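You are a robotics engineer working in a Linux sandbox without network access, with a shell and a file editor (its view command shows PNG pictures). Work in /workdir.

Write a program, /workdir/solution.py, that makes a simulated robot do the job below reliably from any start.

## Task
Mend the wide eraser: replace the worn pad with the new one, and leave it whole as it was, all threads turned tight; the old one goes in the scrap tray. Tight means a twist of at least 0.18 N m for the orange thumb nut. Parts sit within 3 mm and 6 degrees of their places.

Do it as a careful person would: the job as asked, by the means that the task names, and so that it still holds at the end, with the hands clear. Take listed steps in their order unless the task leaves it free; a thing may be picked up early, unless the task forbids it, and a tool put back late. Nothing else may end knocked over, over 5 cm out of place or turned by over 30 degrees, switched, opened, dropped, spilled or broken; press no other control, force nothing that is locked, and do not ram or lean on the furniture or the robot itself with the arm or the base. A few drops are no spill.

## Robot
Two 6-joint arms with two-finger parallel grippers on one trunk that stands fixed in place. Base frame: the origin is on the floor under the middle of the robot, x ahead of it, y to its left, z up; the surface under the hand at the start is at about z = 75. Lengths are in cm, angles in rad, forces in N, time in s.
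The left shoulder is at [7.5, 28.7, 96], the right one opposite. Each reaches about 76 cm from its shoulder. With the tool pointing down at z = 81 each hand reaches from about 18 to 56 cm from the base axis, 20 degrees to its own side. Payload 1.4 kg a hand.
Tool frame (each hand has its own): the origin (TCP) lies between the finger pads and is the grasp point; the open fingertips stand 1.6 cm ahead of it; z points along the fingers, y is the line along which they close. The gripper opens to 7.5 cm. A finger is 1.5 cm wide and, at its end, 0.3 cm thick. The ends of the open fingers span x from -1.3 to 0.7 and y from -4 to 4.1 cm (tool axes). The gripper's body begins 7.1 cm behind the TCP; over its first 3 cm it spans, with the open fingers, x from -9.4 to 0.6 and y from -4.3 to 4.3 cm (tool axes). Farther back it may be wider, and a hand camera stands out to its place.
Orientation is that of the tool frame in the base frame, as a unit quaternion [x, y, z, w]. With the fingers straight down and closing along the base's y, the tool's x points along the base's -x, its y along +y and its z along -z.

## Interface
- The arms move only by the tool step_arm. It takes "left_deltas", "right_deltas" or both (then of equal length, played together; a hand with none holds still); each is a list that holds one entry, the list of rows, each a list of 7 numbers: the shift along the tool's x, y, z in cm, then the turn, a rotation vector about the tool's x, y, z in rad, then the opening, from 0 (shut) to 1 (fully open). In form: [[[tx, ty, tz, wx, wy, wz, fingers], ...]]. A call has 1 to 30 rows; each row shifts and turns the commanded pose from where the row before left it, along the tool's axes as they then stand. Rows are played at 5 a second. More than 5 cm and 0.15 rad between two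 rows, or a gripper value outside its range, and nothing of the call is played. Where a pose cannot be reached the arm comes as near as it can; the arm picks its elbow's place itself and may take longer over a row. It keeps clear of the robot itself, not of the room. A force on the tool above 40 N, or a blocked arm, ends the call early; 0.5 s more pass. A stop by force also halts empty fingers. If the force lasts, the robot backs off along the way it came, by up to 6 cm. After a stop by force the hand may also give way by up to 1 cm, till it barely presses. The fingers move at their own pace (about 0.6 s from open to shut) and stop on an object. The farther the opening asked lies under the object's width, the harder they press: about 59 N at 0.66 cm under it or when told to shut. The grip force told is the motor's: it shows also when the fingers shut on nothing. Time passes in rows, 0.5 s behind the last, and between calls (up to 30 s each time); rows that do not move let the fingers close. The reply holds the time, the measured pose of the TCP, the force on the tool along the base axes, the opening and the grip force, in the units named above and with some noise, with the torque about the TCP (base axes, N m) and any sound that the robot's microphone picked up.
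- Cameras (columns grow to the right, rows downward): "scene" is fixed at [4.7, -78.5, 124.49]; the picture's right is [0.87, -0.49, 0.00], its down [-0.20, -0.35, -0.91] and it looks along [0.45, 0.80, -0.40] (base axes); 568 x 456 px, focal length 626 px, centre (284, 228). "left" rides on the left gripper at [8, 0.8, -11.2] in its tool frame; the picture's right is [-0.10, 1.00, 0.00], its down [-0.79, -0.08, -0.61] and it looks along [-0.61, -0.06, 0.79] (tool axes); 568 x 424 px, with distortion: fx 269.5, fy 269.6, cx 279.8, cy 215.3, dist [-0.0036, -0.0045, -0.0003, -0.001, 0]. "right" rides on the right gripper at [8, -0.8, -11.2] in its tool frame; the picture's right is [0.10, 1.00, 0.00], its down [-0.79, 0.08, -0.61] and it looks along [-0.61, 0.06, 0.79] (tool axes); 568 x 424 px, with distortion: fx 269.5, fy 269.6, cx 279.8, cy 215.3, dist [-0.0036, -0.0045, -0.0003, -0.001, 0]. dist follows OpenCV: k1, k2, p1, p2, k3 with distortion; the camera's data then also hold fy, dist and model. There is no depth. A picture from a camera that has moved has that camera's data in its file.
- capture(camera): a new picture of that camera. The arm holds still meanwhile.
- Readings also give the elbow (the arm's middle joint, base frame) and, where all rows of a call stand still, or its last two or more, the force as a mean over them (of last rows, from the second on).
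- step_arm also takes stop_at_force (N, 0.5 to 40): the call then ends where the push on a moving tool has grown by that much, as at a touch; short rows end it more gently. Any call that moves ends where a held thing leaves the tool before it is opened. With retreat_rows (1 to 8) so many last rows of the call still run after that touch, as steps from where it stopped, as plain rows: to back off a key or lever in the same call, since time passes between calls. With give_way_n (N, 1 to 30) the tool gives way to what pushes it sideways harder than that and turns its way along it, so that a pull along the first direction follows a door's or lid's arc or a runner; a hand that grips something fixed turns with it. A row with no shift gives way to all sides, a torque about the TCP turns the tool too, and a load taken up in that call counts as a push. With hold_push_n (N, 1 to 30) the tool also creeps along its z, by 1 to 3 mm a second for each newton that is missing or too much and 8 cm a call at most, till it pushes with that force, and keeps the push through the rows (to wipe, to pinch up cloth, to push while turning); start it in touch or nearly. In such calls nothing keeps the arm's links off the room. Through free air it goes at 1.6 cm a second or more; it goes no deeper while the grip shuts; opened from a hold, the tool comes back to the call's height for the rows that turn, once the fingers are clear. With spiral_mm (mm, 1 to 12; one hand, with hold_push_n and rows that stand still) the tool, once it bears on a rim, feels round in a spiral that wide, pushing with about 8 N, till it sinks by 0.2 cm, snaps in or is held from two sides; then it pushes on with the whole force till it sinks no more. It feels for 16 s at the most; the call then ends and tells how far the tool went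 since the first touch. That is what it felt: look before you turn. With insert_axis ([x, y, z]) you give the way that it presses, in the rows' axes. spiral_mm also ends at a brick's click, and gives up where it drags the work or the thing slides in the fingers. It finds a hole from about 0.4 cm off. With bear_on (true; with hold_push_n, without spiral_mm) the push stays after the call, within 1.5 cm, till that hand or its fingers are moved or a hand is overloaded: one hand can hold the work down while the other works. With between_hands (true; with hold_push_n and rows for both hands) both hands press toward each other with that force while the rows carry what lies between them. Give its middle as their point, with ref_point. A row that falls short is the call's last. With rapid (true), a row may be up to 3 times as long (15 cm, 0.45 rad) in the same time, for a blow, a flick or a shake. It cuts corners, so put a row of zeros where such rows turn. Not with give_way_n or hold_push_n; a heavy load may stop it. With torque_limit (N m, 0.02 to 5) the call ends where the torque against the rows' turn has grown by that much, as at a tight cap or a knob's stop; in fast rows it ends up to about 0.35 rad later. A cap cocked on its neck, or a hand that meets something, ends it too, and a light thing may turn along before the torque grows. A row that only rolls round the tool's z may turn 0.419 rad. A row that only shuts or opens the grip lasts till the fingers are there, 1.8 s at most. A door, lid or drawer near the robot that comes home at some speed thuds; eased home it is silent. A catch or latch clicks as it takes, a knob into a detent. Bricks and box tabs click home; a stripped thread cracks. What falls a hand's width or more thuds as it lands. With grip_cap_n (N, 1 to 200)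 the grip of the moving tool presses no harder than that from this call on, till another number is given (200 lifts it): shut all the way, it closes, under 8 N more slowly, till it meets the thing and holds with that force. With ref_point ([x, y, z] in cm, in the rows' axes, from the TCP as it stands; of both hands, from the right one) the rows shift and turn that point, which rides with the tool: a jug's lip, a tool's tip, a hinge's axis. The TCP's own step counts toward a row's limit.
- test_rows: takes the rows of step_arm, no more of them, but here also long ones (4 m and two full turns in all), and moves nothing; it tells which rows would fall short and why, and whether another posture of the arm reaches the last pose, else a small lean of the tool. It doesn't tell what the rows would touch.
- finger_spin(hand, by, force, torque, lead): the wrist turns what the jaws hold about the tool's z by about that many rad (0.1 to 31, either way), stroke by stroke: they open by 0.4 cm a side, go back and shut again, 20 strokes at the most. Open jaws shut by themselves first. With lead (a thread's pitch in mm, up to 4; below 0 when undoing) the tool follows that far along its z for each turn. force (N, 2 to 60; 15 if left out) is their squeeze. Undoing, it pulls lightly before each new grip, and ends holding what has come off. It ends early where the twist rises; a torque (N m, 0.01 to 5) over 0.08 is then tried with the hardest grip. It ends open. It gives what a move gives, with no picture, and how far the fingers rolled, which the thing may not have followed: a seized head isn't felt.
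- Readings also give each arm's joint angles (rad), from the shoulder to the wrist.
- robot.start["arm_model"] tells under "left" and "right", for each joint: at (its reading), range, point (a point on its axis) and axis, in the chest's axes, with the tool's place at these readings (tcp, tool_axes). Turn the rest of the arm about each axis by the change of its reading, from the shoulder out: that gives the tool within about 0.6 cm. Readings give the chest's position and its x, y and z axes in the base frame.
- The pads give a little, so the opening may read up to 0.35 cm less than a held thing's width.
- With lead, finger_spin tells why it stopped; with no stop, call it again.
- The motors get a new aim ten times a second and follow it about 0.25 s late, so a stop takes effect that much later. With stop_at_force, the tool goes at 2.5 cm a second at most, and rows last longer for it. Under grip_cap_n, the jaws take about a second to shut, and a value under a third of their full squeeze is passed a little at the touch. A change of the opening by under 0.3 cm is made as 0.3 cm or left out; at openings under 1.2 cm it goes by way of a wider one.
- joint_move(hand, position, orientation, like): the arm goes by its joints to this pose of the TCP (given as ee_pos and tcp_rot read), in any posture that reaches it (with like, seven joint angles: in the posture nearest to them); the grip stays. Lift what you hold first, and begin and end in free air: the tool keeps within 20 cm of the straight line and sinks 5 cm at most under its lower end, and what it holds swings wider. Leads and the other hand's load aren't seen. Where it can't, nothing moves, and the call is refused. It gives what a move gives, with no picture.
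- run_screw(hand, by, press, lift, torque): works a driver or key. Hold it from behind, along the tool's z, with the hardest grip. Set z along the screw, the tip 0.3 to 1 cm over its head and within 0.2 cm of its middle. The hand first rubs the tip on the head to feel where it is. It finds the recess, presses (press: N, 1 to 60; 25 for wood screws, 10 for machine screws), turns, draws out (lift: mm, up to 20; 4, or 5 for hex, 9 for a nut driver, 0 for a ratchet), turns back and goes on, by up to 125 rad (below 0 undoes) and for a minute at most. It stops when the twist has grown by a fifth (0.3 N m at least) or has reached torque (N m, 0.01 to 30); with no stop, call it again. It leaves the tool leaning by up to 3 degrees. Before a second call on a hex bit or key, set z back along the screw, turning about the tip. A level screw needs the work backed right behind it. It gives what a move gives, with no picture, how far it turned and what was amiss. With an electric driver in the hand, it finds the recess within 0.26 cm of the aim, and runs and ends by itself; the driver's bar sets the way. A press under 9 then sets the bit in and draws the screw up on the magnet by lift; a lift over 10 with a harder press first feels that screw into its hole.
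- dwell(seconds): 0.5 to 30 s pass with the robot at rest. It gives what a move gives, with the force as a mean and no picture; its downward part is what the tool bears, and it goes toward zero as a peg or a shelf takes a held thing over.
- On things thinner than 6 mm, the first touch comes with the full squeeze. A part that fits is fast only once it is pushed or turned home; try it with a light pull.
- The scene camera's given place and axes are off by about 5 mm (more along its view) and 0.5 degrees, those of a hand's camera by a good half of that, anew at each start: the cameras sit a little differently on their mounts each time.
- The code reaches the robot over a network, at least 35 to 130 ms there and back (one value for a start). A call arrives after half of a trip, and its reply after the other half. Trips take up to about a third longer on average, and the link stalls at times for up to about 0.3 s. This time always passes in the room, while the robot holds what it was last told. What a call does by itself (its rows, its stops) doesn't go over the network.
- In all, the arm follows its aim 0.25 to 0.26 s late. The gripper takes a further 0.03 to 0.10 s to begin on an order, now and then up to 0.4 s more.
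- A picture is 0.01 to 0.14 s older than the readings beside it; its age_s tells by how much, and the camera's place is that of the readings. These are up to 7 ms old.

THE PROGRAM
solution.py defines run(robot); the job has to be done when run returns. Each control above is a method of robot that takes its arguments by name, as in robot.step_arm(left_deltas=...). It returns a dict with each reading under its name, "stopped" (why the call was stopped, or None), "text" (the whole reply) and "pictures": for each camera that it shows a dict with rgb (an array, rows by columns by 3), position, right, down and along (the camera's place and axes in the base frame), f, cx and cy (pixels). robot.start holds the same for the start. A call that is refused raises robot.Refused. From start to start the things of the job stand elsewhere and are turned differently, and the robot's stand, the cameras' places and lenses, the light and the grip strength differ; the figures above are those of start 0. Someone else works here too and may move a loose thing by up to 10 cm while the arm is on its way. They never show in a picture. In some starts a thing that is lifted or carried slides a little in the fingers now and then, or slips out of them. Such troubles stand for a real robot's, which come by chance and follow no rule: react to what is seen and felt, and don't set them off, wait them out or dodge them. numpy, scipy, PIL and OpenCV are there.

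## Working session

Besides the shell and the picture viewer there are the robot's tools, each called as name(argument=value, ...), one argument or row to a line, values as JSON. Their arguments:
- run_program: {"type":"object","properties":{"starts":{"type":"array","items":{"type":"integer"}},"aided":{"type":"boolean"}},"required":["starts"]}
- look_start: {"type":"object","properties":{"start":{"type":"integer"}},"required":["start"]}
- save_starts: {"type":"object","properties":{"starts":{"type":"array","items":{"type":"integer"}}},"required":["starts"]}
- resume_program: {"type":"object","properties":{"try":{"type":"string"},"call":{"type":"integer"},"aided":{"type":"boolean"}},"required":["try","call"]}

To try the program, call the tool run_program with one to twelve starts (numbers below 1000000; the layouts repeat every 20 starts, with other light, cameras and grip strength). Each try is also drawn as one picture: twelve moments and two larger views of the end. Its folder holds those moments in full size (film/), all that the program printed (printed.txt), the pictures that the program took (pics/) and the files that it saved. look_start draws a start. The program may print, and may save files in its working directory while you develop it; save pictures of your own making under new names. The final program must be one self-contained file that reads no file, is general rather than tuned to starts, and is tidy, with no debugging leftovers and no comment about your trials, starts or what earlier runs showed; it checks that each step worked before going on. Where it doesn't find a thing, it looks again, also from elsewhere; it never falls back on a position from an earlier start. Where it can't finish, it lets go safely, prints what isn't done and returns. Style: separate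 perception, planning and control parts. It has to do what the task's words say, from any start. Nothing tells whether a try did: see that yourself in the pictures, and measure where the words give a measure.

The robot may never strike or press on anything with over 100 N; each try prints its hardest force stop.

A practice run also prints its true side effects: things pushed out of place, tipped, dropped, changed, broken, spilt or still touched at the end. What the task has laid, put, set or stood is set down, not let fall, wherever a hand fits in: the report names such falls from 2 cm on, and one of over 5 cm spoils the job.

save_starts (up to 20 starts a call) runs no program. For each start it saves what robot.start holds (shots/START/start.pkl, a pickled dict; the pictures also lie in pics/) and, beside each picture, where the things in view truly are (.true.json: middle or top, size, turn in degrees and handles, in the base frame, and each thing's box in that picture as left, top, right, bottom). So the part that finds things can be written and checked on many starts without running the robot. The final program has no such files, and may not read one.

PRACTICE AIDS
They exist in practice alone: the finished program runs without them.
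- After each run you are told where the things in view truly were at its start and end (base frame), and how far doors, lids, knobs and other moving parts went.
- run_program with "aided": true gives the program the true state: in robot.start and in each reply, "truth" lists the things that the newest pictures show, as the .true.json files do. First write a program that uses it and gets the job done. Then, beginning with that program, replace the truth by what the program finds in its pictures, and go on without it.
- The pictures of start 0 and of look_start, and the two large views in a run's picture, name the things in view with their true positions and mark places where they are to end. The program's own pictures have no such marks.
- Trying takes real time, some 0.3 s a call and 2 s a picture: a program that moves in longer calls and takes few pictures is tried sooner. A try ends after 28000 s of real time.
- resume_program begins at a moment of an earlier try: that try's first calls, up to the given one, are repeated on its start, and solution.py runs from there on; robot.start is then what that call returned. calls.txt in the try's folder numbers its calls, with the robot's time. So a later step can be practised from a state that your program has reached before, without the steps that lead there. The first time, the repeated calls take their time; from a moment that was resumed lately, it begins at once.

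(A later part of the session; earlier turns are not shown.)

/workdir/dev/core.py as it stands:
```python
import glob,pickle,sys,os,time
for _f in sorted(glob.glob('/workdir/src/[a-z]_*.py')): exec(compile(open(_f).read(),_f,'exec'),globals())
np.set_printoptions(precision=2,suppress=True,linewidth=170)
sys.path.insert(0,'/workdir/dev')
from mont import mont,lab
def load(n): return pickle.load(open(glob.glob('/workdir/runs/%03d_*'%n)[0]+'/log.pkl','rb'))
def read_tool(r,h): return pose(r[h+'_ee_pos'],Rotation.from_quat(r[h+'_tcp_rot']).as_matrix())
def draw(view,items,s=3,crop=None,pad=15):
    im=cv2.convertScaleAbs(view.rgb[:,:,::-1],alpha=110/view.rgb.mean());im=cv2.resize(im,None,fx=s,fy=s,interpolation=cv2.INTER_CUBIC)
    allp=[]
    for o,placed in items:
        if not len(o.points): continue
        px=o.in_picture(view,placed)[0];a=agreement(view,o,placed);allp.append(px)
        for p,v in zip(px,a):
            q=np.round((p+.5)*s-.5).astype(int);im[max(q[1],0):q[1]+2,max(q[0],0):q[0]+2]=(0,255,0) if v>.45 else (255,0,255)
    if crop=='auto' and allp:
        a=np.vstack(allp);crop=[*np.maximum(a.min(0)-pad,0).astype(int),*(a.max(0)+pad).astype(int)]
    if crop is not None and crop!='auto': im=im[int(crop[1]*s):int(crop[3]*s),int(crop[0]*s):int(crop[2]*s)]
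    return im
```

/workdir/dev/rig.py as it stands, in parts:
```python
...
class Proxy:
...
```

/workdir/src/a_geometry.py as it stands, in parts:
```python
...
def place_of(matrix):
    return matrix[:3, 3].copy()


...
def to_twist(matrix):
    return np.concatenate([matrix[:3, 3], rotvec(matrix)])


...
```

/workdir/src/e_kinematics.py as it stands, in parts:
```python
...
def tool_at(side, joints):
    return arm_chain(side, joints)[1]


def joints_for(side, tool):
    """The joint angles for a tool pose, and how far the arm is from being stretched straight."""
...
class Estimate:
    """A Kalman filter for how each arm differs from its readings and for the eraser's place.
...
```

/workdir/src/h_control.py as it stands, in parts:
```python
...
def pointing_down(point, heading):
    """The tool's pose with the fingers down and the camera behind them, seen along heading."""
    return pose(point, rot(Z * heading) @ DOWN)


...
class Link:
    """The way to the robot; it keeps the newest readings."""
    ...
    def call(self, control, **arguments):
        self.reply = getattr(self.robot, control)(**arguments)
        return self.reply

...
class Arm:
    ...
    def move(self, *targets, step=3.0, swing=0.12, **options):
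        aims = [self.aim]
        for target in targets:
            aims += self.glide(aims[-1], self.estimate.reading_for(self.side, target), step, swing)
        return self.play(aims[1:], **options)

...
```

```bash
cd /workdir; cat > solution.py <<'EOF'
import sys;sys.path.insert(0,'/workdir/dev')
from rig import *
def run(robot):
    t0=time.time();print(time.ctime())
    p=Proxy(robot);link=Link(p);est=Estimate();A={h:Arm(link,h,est) for h in SIDES}
    rec=[]
    def play(qs,tag,**o):
        d={}
        for h,a in A.items():
            rows=[]
            for q in qs:
                aim=tool_at(h,q0[h]+q);rows.append([*to_twist(inv(a.aim)@aim).tolist(),1.0]);a.aim=aim
            d[h+'_deltas']=[rows]
        r=link.call('step_arm',**d,**o)
        rec.append((tag,r['t'],qs[-1],{h:(joints_for(h,a.reading)[0]-q0[h],np.array(r[h+'_joint angles']),place_of(a.reading)-place_of(a.aim),r[h+'_wrist_force']) for h,a in A.items()}))
    A['left'].move(pointing_down([38,22,92],0));A['right'].move(pointing_down([38,-22,92],0))
    q0={h:joints_for(h,a.aim)[0] for h,a in A.items()}
    one=np.ones(6)
    for v in [*range(3,34,3),*range(30,-34,-3)]: play([one*v*1e-3],'ramp')
    rng=np.random.default_rng(1)
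    for k in range(5):
        c=rng.uniform(-.02,.02,6)
        play([c+one*a*1e-3*(-1)**i for i,a in enumerate(np.linspace(36,6,10))]+[c],'dith1')
    for k in range(5):
        c=rng.uniform(-.02,.02,6)
        play([c+one*a*1e-3*(-1)**i for i,a in enumerate(np.linspace(26,6,6)) for _ in range(2)]+[c],'dith2')
    for k in range(5):
        c=rng.uniform(-.02,.02,6)
        play([c-one*.045,c-one*.045,c-one*.03,c-one*.015,c],'appr')
    pickle.dump(rec,open('rec.pkl','wb'));print('real',time.time()-t0,'sim',link.reply['t'],time.ctime())
EOF
```

```text
(no output)
```

run_program(
  starts=[0,1,2,3],
)

```text
start 0: the program crashed; ended at 31 s after 36 calls; force stops 0; side effects: none; picture: runs/009_start0/film.png
truly, at the start (base frame, cm): wide eraser body middle [48.4, -2.6, 78.8], turned -91.0 degrees; outer felt pad middle [48.5, 2.1, 79.6], turned -91.0 degrees; new pad middle [39.1, 27.4, 77.4], turned 36.0 degrees; outer felt pad middle [48.3, -7.3, 79.6], turned -91.0 degrees; pad frame middle [48.4, -2.6, 78.9], turned -91.0 degrees; thick brass washer middle [48.5, 7.4, 79.7], turned -91.0 degrees; thick brass washer middle [48.3, -12.6, 79.7], turned -91.0 degrees; orange thumb nut middle [48.5, 7.4, 80.8], turned -91.0 degrees; orange thumb nut middle [48.3, -12.6, 80.8], turned -91.0 degrees; worn pad middle [48.4, -2.6, 79.6], turned -91.0 degrees; scrap tray top [44.2, -29.8, 76.3], turned -85.0 degrees; mending board middle [39.0, -3.2, 75.4], turned -85.0 degrees; scrap tray middle [44.2, -29.8, 77.4], turned -85.0 degrees; eraser leaflet middle [66.3, 18.4, 88.3], turned -85.0 degrees
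truly, at the end (base frame, cm): wide eraser body middle [48.4, -2.6, 78.8], turned -91.0 degrees; outer felt pad middle [48.5, 2.1, 79.6], turned -91.0 degrees; new pad middle [39.1, 27.4, 77.4], turned 36.0 degrees; outer felt pad middle [48.3, -7.3, 79.6], turned -91.0 degrees; pad frame middle [48.4, -2.6, 78.9], turned -91.0 degrees; thick brass washer middle [48.5, 7.4, 79.7], turned -91.0 degrees; thick brass washer middle [48.3, -12.6, 79.7], turned -91.0 degrees; orange thumb nut middle [48.5, 7.4, 80.8], turned -91.0 degrees; orange thumb nut middle [48.3, -12.6, 80.8], turned -91.0 degrees; worn pad middle [48.4, -2.6, 79.6], turned -91.0 degrees; scrap tray top [44.2, -29.8, 76.3], turned -85.0 degrees; scrap tray middle [44.2, -29.8, 77.4], turned -85.0 degrees; mending board middle [39.0, -3.2, 75.4], turned -85.0 degrees; eraser leaflet middle [66.3, 18.4, 88.3], turned -85.0 degrees; small whiteboard middle [54.8, 55.7, 75.4], turned -82.0 degrees
Sun Jan  3 12:57:47 2027
Traceback (most recent call last):
  File "solution.py", line 23, in run
    play([c+one*a*1e-3*(-1)**i for i,a in enumerate(np.linspace(36,6,10))]+[c],'dith1')
    ~~~~^^^^^^^^^^^^^^^^^^^^^^^^^^^^^^^^^^^^^^^^^^^^^^^^^^^^^^^^^^^^^^^^^^^^^^^^^^^^^^^
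  File "solution.py", line 14, in play
    r=link.call('step_arm',**d,**o)
  File "/workdir/src/h_control.py", line 27, in call
    self.reply = getattr(self.robot, control)(**arguments)
                 ~~~~~~~~~~~~~~~~~~~~~~~~~~~~^^^^^^^^^^^^^
  File "/workdir/dev/rig.py", line 8, in f
    r=getattr(s._r,name)(**k)
Refused: row 1 steps farther than a row can; nothing moved

start 1: the program crashed; ended at 31 s after 36 calls; force stops 0; side effects: none; picture: runs/009_start1/film.png
truly, at the start (base frame, cm): wide eraser body middle [28.6, -10.1, 78.8], turned -102.0 degrees; outer felt pad middle [29.6, -5.5, 79.6], turned -102.0 degrees; new pad middle [37.0, 8.2, 77.4], turned 112.0 degrees; outer felt pad middle [27.7, -14.7, 79.6], turned -102.0 degrees; pad frame middle [28.6, -10.1, 78.9], turned -102.0 degrees; thick brass washer middle [30.7, -0.3, 79.7], turned -102.0 degrees; thick brass washer middle [26.6, -19.9, 79.7], turned -102.0 degrees; orange thumb nut middle [30.7, -0.3, 80.8], turned -102.0 degrees; orange thumb nut middle [26.6, -19.9, 80.8], turned -102.0 degrees; worn pad middle [28.6, -10.1, 79.6], turned -102.0 degrees; scrap tray top [26.5, -37.0, 76.3], turned -132.0 degrees; scrap tray middle [26.5, -37.0, 77.4], turned -132.0 degrees; mending board middle [28.4, -17.1, 75.4], turned -125.0 degrees; eraser leaflet middle [63.8, -26.6, 88.3], turned -141.0 degrees; folded paper middle [50.0, -55.2, 75.1], its own corners [[47.0, -48.5, 75.0], [42.8, -54.3, 75.2], [52.7, -61.8, 75.2], [57.1, -55.6, 75.0]], 39% lying open
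truly, at the end (base frame, cm): wide eraser body middle [28.6, -10.1, 78.8], turned -102.0 degrees; outer felt pad middle [29.6, -5.5, 79.6], turned -102.0 degrees; new pad middle [37.0, 8.2, 77.4], turned 112.0 degrees; outer felt pad middle [27.7, -14.7, 79.6], turned -102.0 degrees; pad frame middle [28.6, -10.1, 78.9], turned -102.0 degrees; thick brass washer middle [30.7, -0.3, 79.7], turned -102.0 degrees; thick brass washer middle [26.6, -19.9, 79.7], turned -102.0 degrees; orange thumb nut middle [30.7, -0.3, 80.8], turned -102.0 degrees; orange thumb nut middle [26.6, -19.9, 80.8], turned -102.0 degrees; worn pad middle [28.6, -10.1, 79.6], turned -102.0 degrees; scrap tray top [26.5, -37.0, 76.3], turned -132.0 degrees; mending board middle [28.4, -17.1, 75.4], turned -125.0 degrees; scrap tray middle [26.5, -37.0, 77.4], turned -132.0 degrees; eraser leaflet middle [63.8, -26.6, 88.3], turned -141.0 degrees; folded paper middle [50.0, -55.2, 75.1], its own corners [[47.0, -48.5, 75.0], [42.8, -54.3, 75.2], [52.7, -61.8, 75.2], [57.1, -55.6, 75.0]], 39% lying open; small whiteboard middle [77.8, 15.1, 75.4], turned -123.0 degrees
Sun Jan  3 12:57:47 2027
Traceback (most recent call last):
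  File "solution.py", line 23, in run
    play([c+one*a*1e-3*(-1)**i for i,a in enumerate(np.linspace(36,6,10))]+[c],'dith1')
    ~~~~^^^^^^^^^^^^^^^^^^^^^^^^^^^^^^^^^^^^^^^^^^^^^^^^^^^^^^^^^^^^^^^^^^^^^^^^^^^^^^^
  File "solution.py", line 14, in play
    r=link.call('step_arm',**d,**o)
  File "/workdir/src/h_control.py", line 27, in call
    self.reply = getattr(self.robot, control)(**arguments)
                 ~~~~~~~~~~~~~~~~~~~~~~~~~~~~^^^^^^^^^^^^^
  File "/workdir/dev/rig.py", line 8, in f
    r=getattr(s._r,name)(**k)
Refused: row 1 steps farther than a row can; nothing moved

start 2: the program crashed; ended at 32 s after 36 calls; force stops 0; side effects: none; picture: runs/009_start2/film.png
truly, at the start (base frame, cm): wide eraser body middle [51.2, 15.6, 78.8], turned -99.0 degrees; outer felt pad middle [51.9, 20.2, 79.6], turned -99.0 degrees; new pad middle [36.5, 15.2, 77.4], turned -64.0 degrees; outer felt pad middle [50.4, 10.9, 79.6], turned -99.0 degrees; pad frame middle [51.2, 15.6, 78.9], turned -99.0 degrees; thick brass washer middle [52.8, 25.4, 79.7], turned -99.0 degrees; thick brass washer middle [49.6, 5.7, 79.7], turned -99.0 degrees; orange thumb nut middle [52.8, 25.4, 80.8], turned -99.0 degrees; orange thumb nut middle [49.6, 5.7, 80.8], turned -99.0 degrees; worn pad middle [51.2, 15.6, 79.6], turned -99.0 degrees; scrap tray top [46.7, -10.7, 76.3], turned 59.0 degrees; scrap tray middle [46.7, -10.7, 77.4], turned 59.0 degrees; mending board middle [44.3, 7.1, 75.4], turned -87.0 degrees
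truly, at the end (base frame, cm): wide eraser body middle [51.2, 15.6, 78.8], turned -99.0 degrees; outer felt pad middle [51.9, 20.2, 79.6], turned -99.0 degrees; new pad middle [36.5, 15.2, 77.4], turned -64.0 degrees; outer felt pad middle [50.4, 10.9, 79.6], turned -99.0 degrees; pad frame middle [51.2, 15.6, 78.9], turned -99.0 degrees; thick brass washer middle [52.8, 25.4, 79.7], turned -99.0 degrees; thick brass washer middle [49.6, 5.7, 79.7], turned -99.0 degrees; orange thumb nut middle [52.8, 25.4, 80.8], turned -99.0 degrees; orange thumb nut middle [49.6, 5.7, 80.8], turned -99.0 degrees; worn pad middle [51.2, 15.6, 79.6], turned -99.0 degrees; scrap tray top [46.7, -10.7, 76.3], turned 59.0 degrees; scrap tray middle [46.7, -10.7, 77.4], turned 59.0 degrees; mending board middle [44.3, 7.1, 75.4], turned -87.0 degrees; eraser leaflet middle [77.2, 19.3, 88.3], turned -95.0 degrees
Sun Jan  3 12:57:47 2027
Traceback (most recent call last):
  File "solution.py", line 23, in run
    play([c+one*a*1e-3*(-1)**i for i,a in enumerate(np.linspace(36,6,10))]+[c],'dith1')
    ~~~~^^^^^^^^^^^^^^^^^^^^^^^^^^^^^^^^^^^^^^^^^^^^^^^^^^^^^^^^^^^^^^^^^^^^^^^^^^^^^^^
  File "solution.py", line 14, in play
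    r=link.call('step_arm',**d,**o)
  File "/workdir/src/h_control.py", line 27, in call
    self.reply = getattr(self.robot, control)(**arguments)
                 ~~~~~~~~~~~~~~~~~~~~~~~~~~~~^^^^^^^^^^^^^
  File "/workdir/dev/rig.py", line 8, in f
    r=getattr(s._r,name)(**k)
Refused: row 1 steps farther than a row can; nothing moved

start 3: the program crashed; ended at 30 s after 36 calls; force stops 0; side effects: none; picture: runs/009_start3/film.png
truly, at the start (base frame, cm): wide eraser body middle [40.1, 4.0, 78.8], turned -111.0 degrees; outer felt pad middle [41.7, 8.4, 79.6], turned -111.0 degrees; new pad middle [44.2, 28.7, 77.4], turned 165.0 degrees; outer felt pad middle [38.4, -0.4, 79.6], turned -111.0 degrees; pad frame middle [40.1, 4.0, 78.9], turned -111.0 degrees; thick brass washer middle [43.6, 13.3, 79.7], turned -111.0 degrees; thick brass washer middle [36.5, -5.3, 79.7], turned -111.0 degrees; orange thumb nut middle [43.6, 13.3, 80.8], turned -111.0 degrees; orange thumb nut middle [36.5, -5.3, 80.8], turned -111.0 degrees; worn pad middle [40.1, 4.0, 79.6], turned -111.0 degrees; scrap tray top [35.9, -17.6, 76.3], turned 160.0 degrees; scrap tray middle [35.9, -17.6, 77.4], turned 160.0 degrees; mending board middle [39.6, 1.1, 75.4], turned -103.0 degrees
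truly, at the end (base frame, cm): wide eraser body middle [40.1, 4.0, 78.8], turned -111.0 degrees; outer felt pad middle [41.7, 8.4, 79.6], turned -111.0 degrees; new pad middle [44.2, 28.7, 77.4], turned 165.0 degrees; outer felt pad middle [38.4, -0.4, 79.6], turned -111.0 degrees; pad frame middle [40.1, 4.0, 78.9], turned -111.0 degrees; thick brass washer middle [43.6, 13.3, 79.7], turned -111.0 degrees; thick brass washer middle [36.5, -5.3, 79.7], turned -111.0 degrees; orange thumb nut middle [43.6, 13.3, 80.8], turned -111.0 degrees; orange thumb nut middle [36.5, -5.3, 80.8], turned -111.0 degrees; worn pad middle [40.1, 4.0, 79.6], turned -111.0 degrees; scrap tray top [35.9, -17.6, 76.3], turned 160.0 degrees; scrap tray middle [35.9, -17.6, 77.4], turned 160.0 degrees; mending board middle [39.6, 1.1, 75.4], turned -103.0 degrees; eraser leaflet middle [71.5, 4.3, 88.3], turned -99.0 degrees; folded paper middle [72.9, -26.1, 75.1], its own corners [[67.5, -21.2, 75.0], [66.0, -28.1, 75.2], [78.0, -31.2, 75.2], [79.6, -23.7, 75.0]], 39% lying open
Sun Jan  3 12:57:47 2027
Traceback (most recent call last):
  File "solution.py", line 23, in run
    play([c+one*a*1e-3*(-1)**i for i,a in enumerate(np.linspace(36,6,10))]+[c],'dith1')
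    ~~~~^^^^^^^^^^^^^^^^^^^^^^^^^^^^^^^^^^^^^^^^^^^^^^^^^^^^^^^^^^^^^^^^^^^^^^^^^^^^^^^
  File "solution.py", line 14, in play
    r=link.call('step_arm',**d,**o)
  File "/workdir/src/h_control.py", line 27, in call
    self.reply = getattr(self.robot, control)(**arguments)
                 ~~~~~~~~~~~~~~~~~~~~~~~~~~~~^^^^^^^^^^^^^
  File "/workdir/dev/rig.py", line 8, in f
    r=getattr(s._r,name)(**k)
Refused: row 1 steps farther than a row can; nothing moved
```

```bash
cd /workdir; ls -la --time-style=full-iso runs/009_start0 runs/009_start3 | head -30; sed -i "s/r=link.call('step_arm',\*\*d,\*\*o)/r=link.call('step_arm',**d,rapid=True)/; s/for v in \[\*range(3,34,3),\*range(30,-34,-3)\]/for v in [*range(3,28,3),*range(24,-28,-3)]/" solution.py; grep -n "rapid\|ramp" solution.py
```

```text
runs/009_start0:
total 1080
drwxr-xr-x  4 agent agent    4096 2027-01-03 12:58:36.387138828 +0000 .
drwxr-xr-x 13 agent agent    4096 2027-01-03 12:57:46.799136458 +0000 ..
-rw-r--r--  1 agent agent     647 1970-01-01 00:00:00.000000000 +0000 calls.txt
drwxr-xr-x  2 agent agent    4096 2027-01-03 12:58:36.379138828 +0000 film
-rw-r--r--  1 agent agent 1073354 1970-01-01 00:00:00.000000000 +0000 film.png
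drwxr-xr-x  2 agent agent    4096 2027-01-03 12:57:46.872660234 +0000 pics
-rw-r--r--  1 agent agent    1062 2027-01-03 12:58:29.283138489 +0000 printed.txt
-rw-r--r--  1 agent agent    1513 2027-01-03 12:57:46.598399006 +0000 solution.py

runs/009_start3:
total 1036
drwxr-xr-x  4 agent agent    4096 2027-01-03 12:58:36.015138810 +0000 .
drwxr-xr-x 13 agent agent    4096 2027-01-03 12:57:46.799136458 +0000 ..
-rw-r--r--  1 agent agent     646 1970-01-01 00:00:00.000000000 +0000 calls.txt
drwxr-xr-x  2 agent agent    4096 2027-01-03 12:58:36.007138810 +0000 film
-rw-r--r--  1 agent agent 1029263 1970-01-01 00:00:00.000000000 +0000 film.png
drwxr-xr-x  2 agent agent    4096 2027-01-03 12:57:46.963401610 +0000 pics
-rw-r--r--  1 agent agent    1062 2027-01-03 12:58:28.668397275 +0000 printed.txt
-rw-r--r--  1 agent agent    1513 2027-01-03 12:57:46.695596731 +0000 solution.py
14:        r=link.call('step_arm',**d,rapid=True)
19:    for v in [*range(3,28,3),*range(24,-28,-3)]: play([one*v*1e-3],'ramp')
```

run_program(
  starts=[0,1,2],
  aided=true,
)

```text
start 0: the program ran to its end; ended at 64 s after 44 calls; force stops 0; side effects: none; picture: runs/010_start0/film.png
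truly, at the start (base frame, cm): wide eraser body middle [48.4, -2.6, 78.8], turned -91.0 degrees; outer felt pad middle [48.5, 2.1, 79.6], turned -91.0 degrees; new pad middle [39.1, 27.4, 77.4], turned 36.0 degrees; outer felt pad middle [48.3, -7.3, 79.6], turned -91.0 degrees; pad frame middle [48.4, -2.6, 78.9], turned -91.0 degrees; thick brass washer middle [48.5, 7.4, 79.7], turned -91.0 degrees; thick brass washer middle [48.3, -12.6, 79.7], turned -91.0 degrees; orange thumb nut middle [48.5, 7.4, 80.8], turned -91.0 degrees; orange thumb nut middle [48.3, -12.6, 80.8], turned -91.0 degrees; worn pad middle [48.4, -2.6, 79.6], turned -91.0 degrees; scrap tray top [44.2, -29.8, 76.3], turned -85.0 degrees; mending board middle [39.0, -3.2, 75.4], turned -85.0 degrees; scrap tray middle [44.2, -29.8, 77.4], turned -85.0 degrees; eraser leaflet middle [66.3, 18.4, 88.3], turned -85.0 degrees
truly, at the end (base frame, cm): wide eraser body middle [48.4, -2.6, 78.8], turned -91.0 degrees; outer felt pad middle [48.5, 2.1, 79.6], turned -91.0 degrees; new pad middle [39.1, 27.4, 77.4], turned 36.0 degrees; outer felt pad middle [48.3, -7.3, 79.6], turned -91.0 degrees; pad frame middle [48.4, -2.6, 78.9], turned -91.0 degrees; thick brass washer middle [48.5, 7.4, 79.7], turned -91.0 degrees; thick brass washer middle [48.3, -12.6, 79.7], turned -91.0 degrees; orange thumb nut middle [48.5, 7.4, 80.8], turned -91.0 degrees; orange thumb nut middle [48.3, -12.6, 80.8], turned -91.0 degrees; worn pad middle [48.4, -2.6, 79.6], turned -91.0 degrees; scrap tray top [44.2, -29.8, 76.3], turned -85.0 degrees; scrap tray middle [44.2, -29.8, 77.4], turned -85.0 degrees; mending board middle [39.0, -3.2, 75.4], turned -85.0 degrees; eraser leaflet middle [66.3, 18.4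, 88.3], turned -85.0 degrees; small whiteboard middle [54.8, 55.7, 75.4], turned -82.0 degrees
Sun Jan  3 12:59:19 2027
real 86.8973822593689 sim 64.2 Sun Jan  3 13:00:46 2027

start 1: the program ran to its end; ended at 64 s after 44 calls; force stops 0; side effects: none; picture: runs/010_start1/film.png
truly, at the start (base frame, cm): wide eraser body middle [28.6, -10.1, 78.8], turned -102.0 degrees; outer felt pad middle [29.6, -5.5, 79.6], turned -102.0 degrees; new pad middle [37.0, 8.2, 77.4], turned 112.0 degrees; outer felt pad middle [27.7, -14.7, 79.6], turned -102.0 degrees; pad frame middle [28.6, -10.1, 78.9], turned -102.0 degrees; thick brass washer middle [30.7, -0.3, 79.7], turned -102.0 degrees; thick brass washer middle [26.6, -19.9, 79.7], turned -102.0 degrees; orange thumb nut middle [30.7, -0.3, 80.8], turned -102.0 degrees; orange thumb nut middle [26.6, -19.9, 80.8], turned -102.0 degrees; worn pad middle [28.6, -10.1, 79.6], turned -102.0 degrees; scrap tray top [26.5, -37.0, 76.3], turned -132.0 degrees; scrap tray middle [26.5, -37.0, 77.4], turned -132.0 degrees; mending board middle [28.4, -17.1, 75.4], turned -125.0 degrees; eraser leaflet middle [63.8, -26.6, 88.3], turned -141.0 degrees; folded paper middle [50.0, -55.2, 75.1], its own corners [[47.0, -48.5, 75.0], [42.8, -54.3, 75.2], [52.7, -61.8, 75.2], [57.1, -55.6, 75.0]], 39% lying open
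truly, at the end (base frame, cm): wide eraser body middle [28.6, -10.1, 78.8], turned -102.0 degrees; outer felt pad middle [29.6, -5.5, 79.6], turned -102.0 degrees; new pad middle [37.0, 8.2, 77.4], turned 112.0 degrees; outer felt pad middle [27.7, -14.7, 79.6], turned -102.0 degrees; pad frame middle [28.6, -10.1, 78.9], turned -102.0 degrees; thick brass washer middle [30.7, -0.3, 79.7], turned -102.0 degrees; thick brass washer middle [26.6, -19.9, 79.7], turned -102.0 degrees; orange thumb nut middle [30.7, -0.3, 80.8], turned -102.0 degrees; orange thumb nut middle [26.6, -19.9, 80.8], turned -102.0 degrees; worn pad middle [28.6, -10.1, 79.6], turned -102.0 degrees; scrap tray top [26.5, -37.0, 76.3], turned -132.0 degrees; mending board middle [28.4, -17.1, 75.4], turned -125.0 degrees; scrap tray middle [26.5, -37.0, 77.4], turned -132.0 degrees; eraser leaflet middle [63.8, -26.6, 88.3], turned -141.0 degrees; folded paper middle [50.0, -55.2, 75.1], its own corners [[47.0, -48.5, 75.0], [42.8, -54.3, 75.2], [52.7, -61.8, 75.2], [57.1, -55.6, 75.0]], 39% lying open; small whiteboard middle [77.8, 15.1, 75.4], turned -123.0 degrees
Sun Jan  3 12:59:20 2027
real 88.3857307434082 sim 64.3 Sun Jan  3 13:00:48 2027

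start 2: the program ran to its end; ended at 66 s after 44 calls; force stops 0; side effects: none; picture: runs/010_start2/film.png
truly, at the start (base frame, cm): wide eraser body middle [51.2, 15.6, 78.8], turned -99.0 degrees; outer felt pad middle [51.9, 20.2, 79.6], turned -99.0 degrees; new pad middle [36.5, 15.2, 77.4], turned -64.0 degrees; outer felt pad middle [50.4, 10.9, 79.6], turned -99.0 degrees; pad frame middle [51.2, 15.6, 78.9], turned -99.0 degrees; thick brass washer middle [52.8, 25.4, 79.7], turned -99.0 degrees; thick brass washer middle [49.6, 5.7, 79.7], turned -99.0 degrees; orange thumb nut middle [52.8, 25.4, 80.8], turned -99.0 degrees; orange thumb nut middle [49.6, 5.7, 80.8], turned -99.0 degrees; worn pad middle [51.2, 15.6, 79.6], turned -99.0 degrees; scrap tray top [46.7, -10.7, 76.3], turned 59.0 degrees; scrap tray middle [46.7, -10.7, 77.4], turned 59.0 degrees; mending board middle [44.3, 7.1, 75.4], turned -87.0 degrees
truly, at the end (base frame, cm): wide eraser body middle [51.2, 15.6, 78.8], turned -99.0 degrees; outer felt pad middle [51.9, 20.2, 79.6], turned -99.0 degrees; new pad middle [36.5, 15.2, 77.4], turned -64.0 degrees; outer felt pad middle [50.4, 10.9, 79.6], turned -99.0 degrees; pad frame middle [51.2, 15.6, 78.9], turned -99.0 degrees; thick brass washer middle [52.8, 25.4, 79.7], turned -99.0 degrees; thick brass washer middle [49.6, 5.7, 79.7], turned -99.0 degrees; orange thumb nut middle [52.8, 25.4, 80.8], turned -99.0 degrees; orange thumb nut middle [49.6, 5.7, 80.8], turned -99.0 degrees; worn pad middle [51.2, 15.6, 79.6], turned -99.0 degrees; scrap tray top [46.7, -10.7, 76.3], turned 59.0 degrees; scrap tray middle [46.7, -10.7, 77.4], turned 59.0 degrees; mending board middle [44.3,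 7.1, 75.4], turned -87.0 degrees; eraser leaflet middle [77.2, 19.3, 88.3], turned -95.0 degrees
Sun Jan  3 12:59:20 2027
real 87.82778143882751 sim 65.9 Sun Jan  3 13:00:47 2027
```

```bash
cd /workdir; cat > /tmp/a.py <<'EOF'
import pickle,numpy as np
np.set_printoptions(precision=1,suppress=True,linewidth=200,formatter={'float':lambda x:'%5.1f'%x})
for s in (0,1):
    rec=pickle.load(open(f'runs/010_start{s}/rec.pkl','rb'))
    print('start',s)
    for tag,t,q,d in rec:
        if tag=='ramp': print(tag,'%4.0f'%(q[0]*1e3),*[d[h][0]*1e3 for h in d],np.array(d['left'][3]))
        else: print(tag,*[(d[h][0]-q)*1e3 for h in d],*[d[h][2]*10 for h in d],np.array(d['left'][3]))
EOF
python3 /tmp/a.py
```

```text
start 0
ramp    3 [  6.5   2.0  -1.0   3.7   3.0  10.5] [  1.6  -1.9   6.6   2.5   4.5   7.6] [  2.3  -1.0   0.0]
ramp    6 [  8.3   5.0  -2.1   6.2   4.1  10.3] [  4.3   1.5   6.5   5.4   5.2   8.3] [ -1.0   0.6   0.3]
ramp    9 [  9.3   2.0   4.6   6.4   3.2   9.3] [  5.4   2.7   6.4   8.3   4.3   7.4] [  0.9   0.3   0.3]
ramp   12 [ 10.5   2.7  12.4   8.1   2.8  10.5] [  9.1   3.8  13.3   7.5   8.7  11.2] [  0.7   0.4   0.1]
ramp   15 [ 14.8   5.3  15.3  11.2  13.1  15.0] [ 12.9   7.8  17.9  12.0  11.7  13.1] [  0.5  -0.3  -0.9]
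ramp   18 [ 16.0   6.1  20.7  12.8  11.2  16.3] [ 14.1  17.2  15.2  17.9  12.9  14.4] [  0.7  -0.3  -0.5]
ramp   21 [ 22.0  12.5  22.1  19.6  19.7  22.6] [ 15.7  16.1  29.7  15.6  16.4  14.2] [ -0.5   0.5  -0.4]
ramp   24 [ 22.5  21.1  19.5  26.2  20.8  21.2] [ 20.4  15.4  30.3  16.3  18.0  18.9] [  0.0  -0.2  -1.0]
ramp   27 [ 23.4  20.2  28.3  24.1  19.4  22.1] [ 20.5  23.1  28.3  23.6  21.1  17.3] [ -2.0   0.0  -0.2]
ramp   24 [ 24.7  20.6  28.3  24.7  23.2  21.6] [ 21.5  23.2  28.1  21.8  21.5  18.3] [  0.1   0.1  -0.1]
ramp   21 [ 22.9  21.2  23.7  26.3  21.9  19.7] [ 17.4  20.7  29.1  18.9  20.7  18.1] [ -1.4   1.1  -0.7]
ramp   18 [ 19.2  19.3  23.6  19.6  19.9  21.8] [ 21.0  24.0  21.7  20.5  19.1  15.6] [ -0.1  -0.5   0.3]
ramp   15 [ 18.4  20.9  19.1  20.0  18.6  19.0] [ 16.0  22.1  19.4  19.9  16.4  12.5] [ -2.0   0.2  -1.0]
ramp   12 [ 16.0  12.9  18.3   9.8  17.0  16.3] [ 14.3  17.5  18.8  14.8  16.8  12.8] [  0.4  -0.7  -0.3]
ramp    9 [ 16.2  11.9  16.9   8.3  17.9  16.5] [  9.1  15.1  11.4   8.7  10.4   9.3] [ -0.2  -0.5  -1.6]
ramp    6 [  8.0   9.7  12.6   6.2   7.8  10.1] [  6.5   7.9  11.8   4.3   6.8   6.6] [ -0.8   0.4  -1.3]
ramp    3 [  5.9  11.1   2.1   5.1   8.1  10.0] [  3.6   6.4   7.9   3.0   4.3   5.7] [ -0.5  -0.1  -0.4]
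ramp    0 [  5.2   6.6   4.6  -1.2   8.0   9.3] [  2.3   4.9   5.3   2.8   3.2   4.4] [ -0.7  -0.2  -1.2]
ramp   -3 [  2.3   3.0  -4.1  -4.8   1.3   0.3] [  0.2   2.6   3.1   0.6   0.7   4.2] [  3.1  -1.2   0.9]
ramp   -6 [  0.1  -1.4  -6.6  -4.7  -1.3  -1.9] [ -1.2  -2.1  -0.1  -5.0  -4.6  -3.2] [ -1.6  -0.3  -0.9]
ramp   -9 [ -3.6  -7.5  -3.5 -12.2  -3.2  -5.6] [ -5.2  -1.9  -6.7  -2.9  -5.7  -5.1] [  0.8  -0.6  -0.3]
ramp  -12 [ -5.9  -9.0  -8.0 -10.1  -2.4  -5.8] [ -8.9  -8.7  -6.2 -17.8  -9.4  -6.7] [  0.1  -0.1  -0.2]
ramp  -15 [-11.7 -13.0 -10.7 -11.2 -11.1 -11.5] [-11.4 -12.1  -8.9 -18.7 -14.2 -11.1] [  0.3  -0.8  -0.1]
ramp  -18 [-13.0 -12.9 -15.6 -13.5 -15.9 -14.7] [-13.7 -13.9 -17.7 -17.8 -12.3 -13.3] [ -0.6   0.1  -0.3]
ramp  -21 [-17.5 -11.6 -18.5 -14.2 -17.6 -19.1] [-15.8 -13.1 -18.9 -17.9 -14.3 -15.4] [ -0.7  -1.2  -0.2]
ramp  -24 [-19.9 -15.3 -22.2 -17.4 -19.6 -19.4] [-20.3 -15.9 -21.9 -19.4 -21.2 -19.7] [ -0.4  -0.7  -0.3]
ramp  -27 [-22.8 -18.1 -26.7 -22.6 -21.4 -22.1] [-23.2 -19.3 -28.6 -21.1 -19.0 -20.5] [ -0.1   0.3  -0.7]
dith1 [ -1.6  -1.7   1.9  -3.3  -0.6  -4.1] [  0.2  -1.4  -2.2   0.5  -0.6  -0.3] [  0.4   0.5  -0.0] [  0.5   0.3   0.9] [  0.8   0.0   0.3]
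dith1 [  0.4   5.8  -4.2  -3.1   1.0  -0.1] [ -0.1  -5.6   7.6  -5.5   1.5   1.3] [  1.7  -0.3  -1.1] [ -0.5  -0.4  -0.1] [  1.1   0.6   0.2]
dith1 [  5.4  -5.2   6.2  -5.3   2.9   0.4] [  1.2  -1.7   4.7  -5.4   2.5   0.3] [ -0.6  -1.2   0.1] [  0.0   0.0  -0.7] [  1.8  -0.8   0.2]
dith1 [ -0.6  -0.3  -2.3   2.2  -1.6  -3.7] [  0.7  -4.6   7.3  -2.2   2.3   1.6] [  0.1   0.1   0.7] [ -1.3  -0.4  -0.2] [  0.3   0.7  -0.2]
dith1 [  1.3  -1.9   5.6  -5.8   3.4  -1.1] [ -0.8  -4.7   6.4  -3.8   3.4   0.9] [ -0.1   0.2  -0.8] [ -0.5  -0.9  -0.0] [  1.3  -1.0  -0.5]
dith2 [  1.1   2.6  -3.3  -3.4  -1.7  -3.0] [  0.1  -1.7   1.9  -1.9  -0.2   0.0] [  1.5  -0.8  -0.2] [ -0.0   0.0   0.1] [  0.5   0.5   0.0]
dith2 [  0.9  -1.9  -0.1  -3.5  -0.6  -1.7] [ -0.1  -1.3   3.4  -4.8   2.9  -0.7] [  0.8  -0.5   0.5] [  0.3  -0.5  -0.5] [  0.5  -0.4  -0.9]
dith2 [  2.1   1.2  -3.4  -0.2  -0.9  -2.3] [ -4.3  -6.1  10.5  -6.8  -0.9  -2.8] [  0.8  -0.9   0.3] [ -0.7  -1.6  -0.6] [ -1.8   1.2  -0.9]
dith2 [  1.1  -9.7   9.7  -9.5   1.3  -1.2] [  0.7  -7.8   8.6  -6.4   0.5  -1.6] [ -0.1  -0.1   0.5] [ -0.6  -0.0   0.3] [  1.5  -0.6   0.7]
dith2 [  3.4   0.6   2.5  -4.9   3.2   2.3] [  0.3  -7.0   6.0  -1.2   1.3  -2.8] [  0.3  -0.7  -0.9] [ -1.1  -0.5   0.9] [  2.1  -0.5   0.5]
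appr [ -4.1  -8.3  -0.3  -7.5  -7.0  -6.5] [  0.1  -9.7  -0.5  -1.1  -3.8  -0.3] [  2.2   0.0   2.4] [  0.6   0.8   3.1] [ -1.1   0.2  -0.2]
appr [ -0.6 -11.5   2.0  -9.3   0.0   0.6] [ -5.7 -12.0  -4.6  -5.0  -3.4  -4.5] [  2.1  -0.3   2.6] [  3.2  -0.8   4.3] [  0.8   0.2   0.4]
appr [ -4.9 -11.5   1.2  -5.6  -5.1  -1.9] [ -1.7  -9.6  -0.3  -5.1  -1.1  -0.7] [  1.7   0.5   3.2] [  1.8  -0.0   2.9] [  0.9   0.5   0.1]
appr [  0.7  -2.5 -11.1   5.7  -3.4  -2.7] [ -0.7 -14.0   6.3  -7.7   0.3  -0.1] [  1.7  -1.1   3.3] [  0.7  -0.1   2.7] [ -0.5  -0.3  -0.5]
appr [ -1.6  -7.2  -5.2  -1.1   1.7  -3.0] [ -3.5  -9.4   3.8  -7.7  -6.6  -6.7] [  2.1   0.5   3.3] [  1.1  -0.1   1.9] [ -0.2  -0.2   0.2]
start 1
ramp    3 [  3.6  -7.9   5.2   2.5   8.2   3.6] [  1.8  -4.1   1.3   5.2   1.5  -0.2] [ -0.1   0.2   0.5]
ramp    6 [  5.1  -1.5   7.2   5.8   5.6   3.1] [  4.9   5.7   2.2   9.5   4.3   4.9] [ -1.6   0.8  -0.2]
ramp    9 [  5.3   0.4  12.0   5.3   6.3   3.4] [  6.6   4.5  10.3   6.9   5.3   6.7] [ -0.1   1.3   0.3]
ramp   12 [  9.2   3.3  13.7   9.6   8.3   7.3] [  9.4   5.5  11.7   9.3   8.3   7.5] [  0.6   0.0   0.5]
ramp   15 [ 15.6   4.9  18.7  10.6  14.6  11.9] [ 13.4  10.2  13.2  12.3  12.2  11.7] [  0.6   0.0   1.2]
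ramp   18 [ 15.7  11.2  18.4  14.8  14.2  12.0] [ 17.2  12.9  20.0  11.5  14.1  15.5] [  0.7   0.1   0.0]
ramp   21 [ 16.0  12.9  20.5  19.2  14.3  12.4] [ 18.5  18.1  21.1  20.8  18.5  19.1] [ -0.2   0.6  -0.4]
ramp   24 [ 22.2  16.2  22.8  21.6  20.5  16.8] [ 22.5  22.1  23.6  25.5  21.8  21.3] [  0.4   0.2   0.1]
ramp   27 [ 27.3  19.9  25.7  25.7  29.7  26.4] [ 24.8  23.7  28.5  25.4  22.2  23.6] [ -1.4   1.3   0.1]
ramp   24 [ 27.2  19.8  25.4  23.7  28.3  26.1] [ 25.0  21.2  29.5  23.0  23.1  25.8] [  0.9  -0.4  -0.4]
ramp   21 [ 23.3  19.2  26.5  22.6  26.5  26.2] [ 24.3  21.7  26.6  22.9  21.7  23.1] [ -1.6   0.0  -1.8]
ramp   18 [ 20.8  18.3  25.3  18.8  19.8  23.4] [ 20.0  23.9  20.5  24.4  20.5  20.7] [  0.6   0.4  -1.5]
ramp   15 [ 17.7  16.1  24.7  15.7  21.3  22.3] [ 17.5  22.8  18.9  22.2  17.7  18.1] [  0.3  -0.8  -0.5]
ramp   12 [ 16.3  16.0  15.6  16.2  19.4  20.8] [ 16.2  15.6  21.6  14.5  18.5  20.7] [ -0.2   0.5   0.2]
ramp    9 [  8.9  14.0  12.7  14.9  10.9  13.1] [ 13.0  16.6  10.6  14.9  12.7  17.3] [ -0.4   0.9  -0.8]
ramp    6 [  9.4  10.2  10.4  11.3  13.2  13.6] [  7.7  10.0   9.3   3.8  11.1  13.9] [  2.5  -0.6   0.4]
ramp    3 [  7.1   8.2   4.3  11.0  13.1  11.2] [  5.0   9.8   7.1   2.4   3.8   9.0] [  1.2  -0.9  -0.3]
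ramp    0 [  3.3   3.2   4.5   3.3   3.6   9.3] [  3.5   2.2   3.4  -4.2   5.9   7.5] [ -0.1  -0.7  -1.4]
ramp   -3 [  1.2   4.6  -6.1   2.4   3.9   1.2] [ -0.6   0.9  -1.5  -5.3   1.3   3.4] [  3.7  -1.1   0.6]
ramp   -6 [ -1.3  -0.4  -4.5  -0.5   3.2  -1.3] [ -0.8  -0.3  -8.1  -1.3   2.2   3.2] [ -1.1  -0.3  -0.8]
ramp   -9 [ -4.4  -1.8  -9.5  -1.7  -3.3  -2.3] [ -2.8  -2.5  -6.3  -7.2   1.5   1.2] [  0.1   0.3  -0.1]
ramp  -12 [ -9.5  -8.3  -9.9  -5.8  -7.2  -5.4] [ -6.5  -3.3 -11.1  -7.3  -5.6  -8.4] [  4.2  -0.3   1.3]
ramp  -15 [-12.8  -9.8 -14.2  -7.8  -5.6  -8.7] [-11.4  -7.4  -8.7 -10.7 -10.8 -11.2] [ -2.4  -0.3  -0.9]
ramp  -18 [-13.8 -16.5 -17.5 -13.6 -12.7 -13.5] [-13.7 -10.7 -10.7 -15.6 -10.8 -13.5] [  3.0  -1.1   0.4]
ramp  -21 [-19.0 -19.9 -18.2 -16.1 -15.6 -14.6] [-15.6 -15.1 -15.4 -17.4 -14.7 -13.3] [  1.1  -0.2   0.5]
ramp  -24 [-21.0 -18.7 -20.9 -16.9 -17.2 -16.5] [-18.6 -17.9 -19.9 -20.3 -14.8 -14.1] [ -1.1  -0.6  -0.3]
ramp  -27 [-24.1 -24.9 -19.7 -26.7 -20.8 -25.3] [-23.2 -19.2 -26.7 -23.6 -20.9 -18.5] [  0.9  -0.5  -0.9]
dith1 [  2.3  -3.7   3.6  -0.1   2.8  -0.2] [  1.0  -2.0   4.4  -2.6   2.8  -1.5] [ -0.9  -0.1   0.4] [ -0.5  -0.3  -0.4] [ -0.8  -0.1   1.4]
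dith1 [  1.9  -5.4   7.3  -5.4   1.5  -2.6] [  0.4  -6.3  10.2  -6.9   3.4  -2.2] [ -0.6  -0.1  -0.1] [ -0.8  -0.8  -0.5] [ -2.0   0.8  -0.1]
dith1 [  0.9  -2.8   3.4  -1.0   2.1  -0.1] [  1.1  -1.5   1.2  -2.1   2.5   0.2] [ -0.6   0.2   0.1] [  0.2   0.0   0.1] [  0.5  -0.5  -0.2]
dith1 [  0.7  -0.4   1.3   1.5   1.9   1.6] [  2.0  -2.1   4.6  -2.0   2.4   2.9] [ -0.7   0.2  -0.1] [ -0.8   0.2  -0.4] [ -1.4  -0.4  -0.3]
dith1 [  2.1  -3.3   5.2  -2.0   2.9   1.8] [  0.6  -1.4   3.6  -0.4   2.4   2.2] [ -0.9  -0.1  -0.1] [ -0.8  -0.3  -0.3] [ -0.1   0.3  -1.2]
dith2 [  1.5  -3.0   3.3  -1.1   3.7  -0.5] [  1.2   2.1  -0.2  -0.7   3.3   1.2] [ -0.5   0.3   0.2] [  0.2  -0.1  -0.6] [  2.2  -0.4   0.4]
dith2 [  0.6  -4.7   3.4  -1.8   1.0  -2.0] [  4.6  -0.7   2.1  -1.6   4.5   1.9] [ -0.4   0.1   0.7] [ -0.4   0.8  -0.3] [  0.3  -0.5   0.4]
dith2 [  3.5  -3.3   2.6  -1.3   1.1   1.1] [  2.3  -2.4   6.5  -8.1   1.5  -2.2] [ -0.5  -0.9   0.4] [  0.1   0.4  -1.0] [ -2.4   0.9  -1.0]
dith2 [  3.1  -4.1   0.9   1.9   1.6  -3.3] [  2.9  -0.8   4.7  -3.2   1.1   0.6] [ -0.7  -0.5   1.1] [ -0.7   0.7  -0.9] [  0.4   0.1  -0.3]
dith2 [  2.0  -2.4   2.6   0.2   4.8   0.9] [ -0.7  -2.5   2.3  -3.0  -2.6   0.1] [ -0.7   0.3   0.2] [  0.1   0.2   0.2] [  0.6  -0.5  -0.9]
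appr [ -2.8  -9.4  -5.3   3.8  -2.0  -5.2] [  0.3  -8.9   2.0  -6.0  -1.5  -2.1] [  1.0   0.6   4.2] [  1.1   0.5   2.1] [ -1.8   0.7  -0.7]
appr [ -1.0 -10.3  -0.9  -0.9   2.7  -3.8] [ -3.3  -8.1   3.1  -5.6   0.4  -4.2] [  1.0   0.7   3.2] [  1.0  -1.1   1.5] [ -2.1   0.3  -1.0]
appr [ -4.7 -10.9   0.3  -4.9  -3.2  -5.7] [  0.2  -8.6  -0.2  -5.8   0.9  -0.9] [  1.8   0.9   3.2] [  1.8   0.3   2.5] [  2.0   0.5   1.3]
appr [ -0.5 -10.0  -3.9  -0.4  -4.0  -3.9] [ -2.5  -9.4   5.2  -5.8  -2.9  -3.9] [  1.5  -0.7   3.9] [  0.4  -0.4   1.6] [ -0.2   0.0  -0.3]
appr [ -3.4  -9.5  -2.5  -0.9  -4.6  -2.7] [ -3.4 -12.4   4.4  -6.4  -2.2  -2.7] [  1.3   0.2   3.5] [  0.9  -0.7   2.7] [  0.2   0.4   0.3]
```

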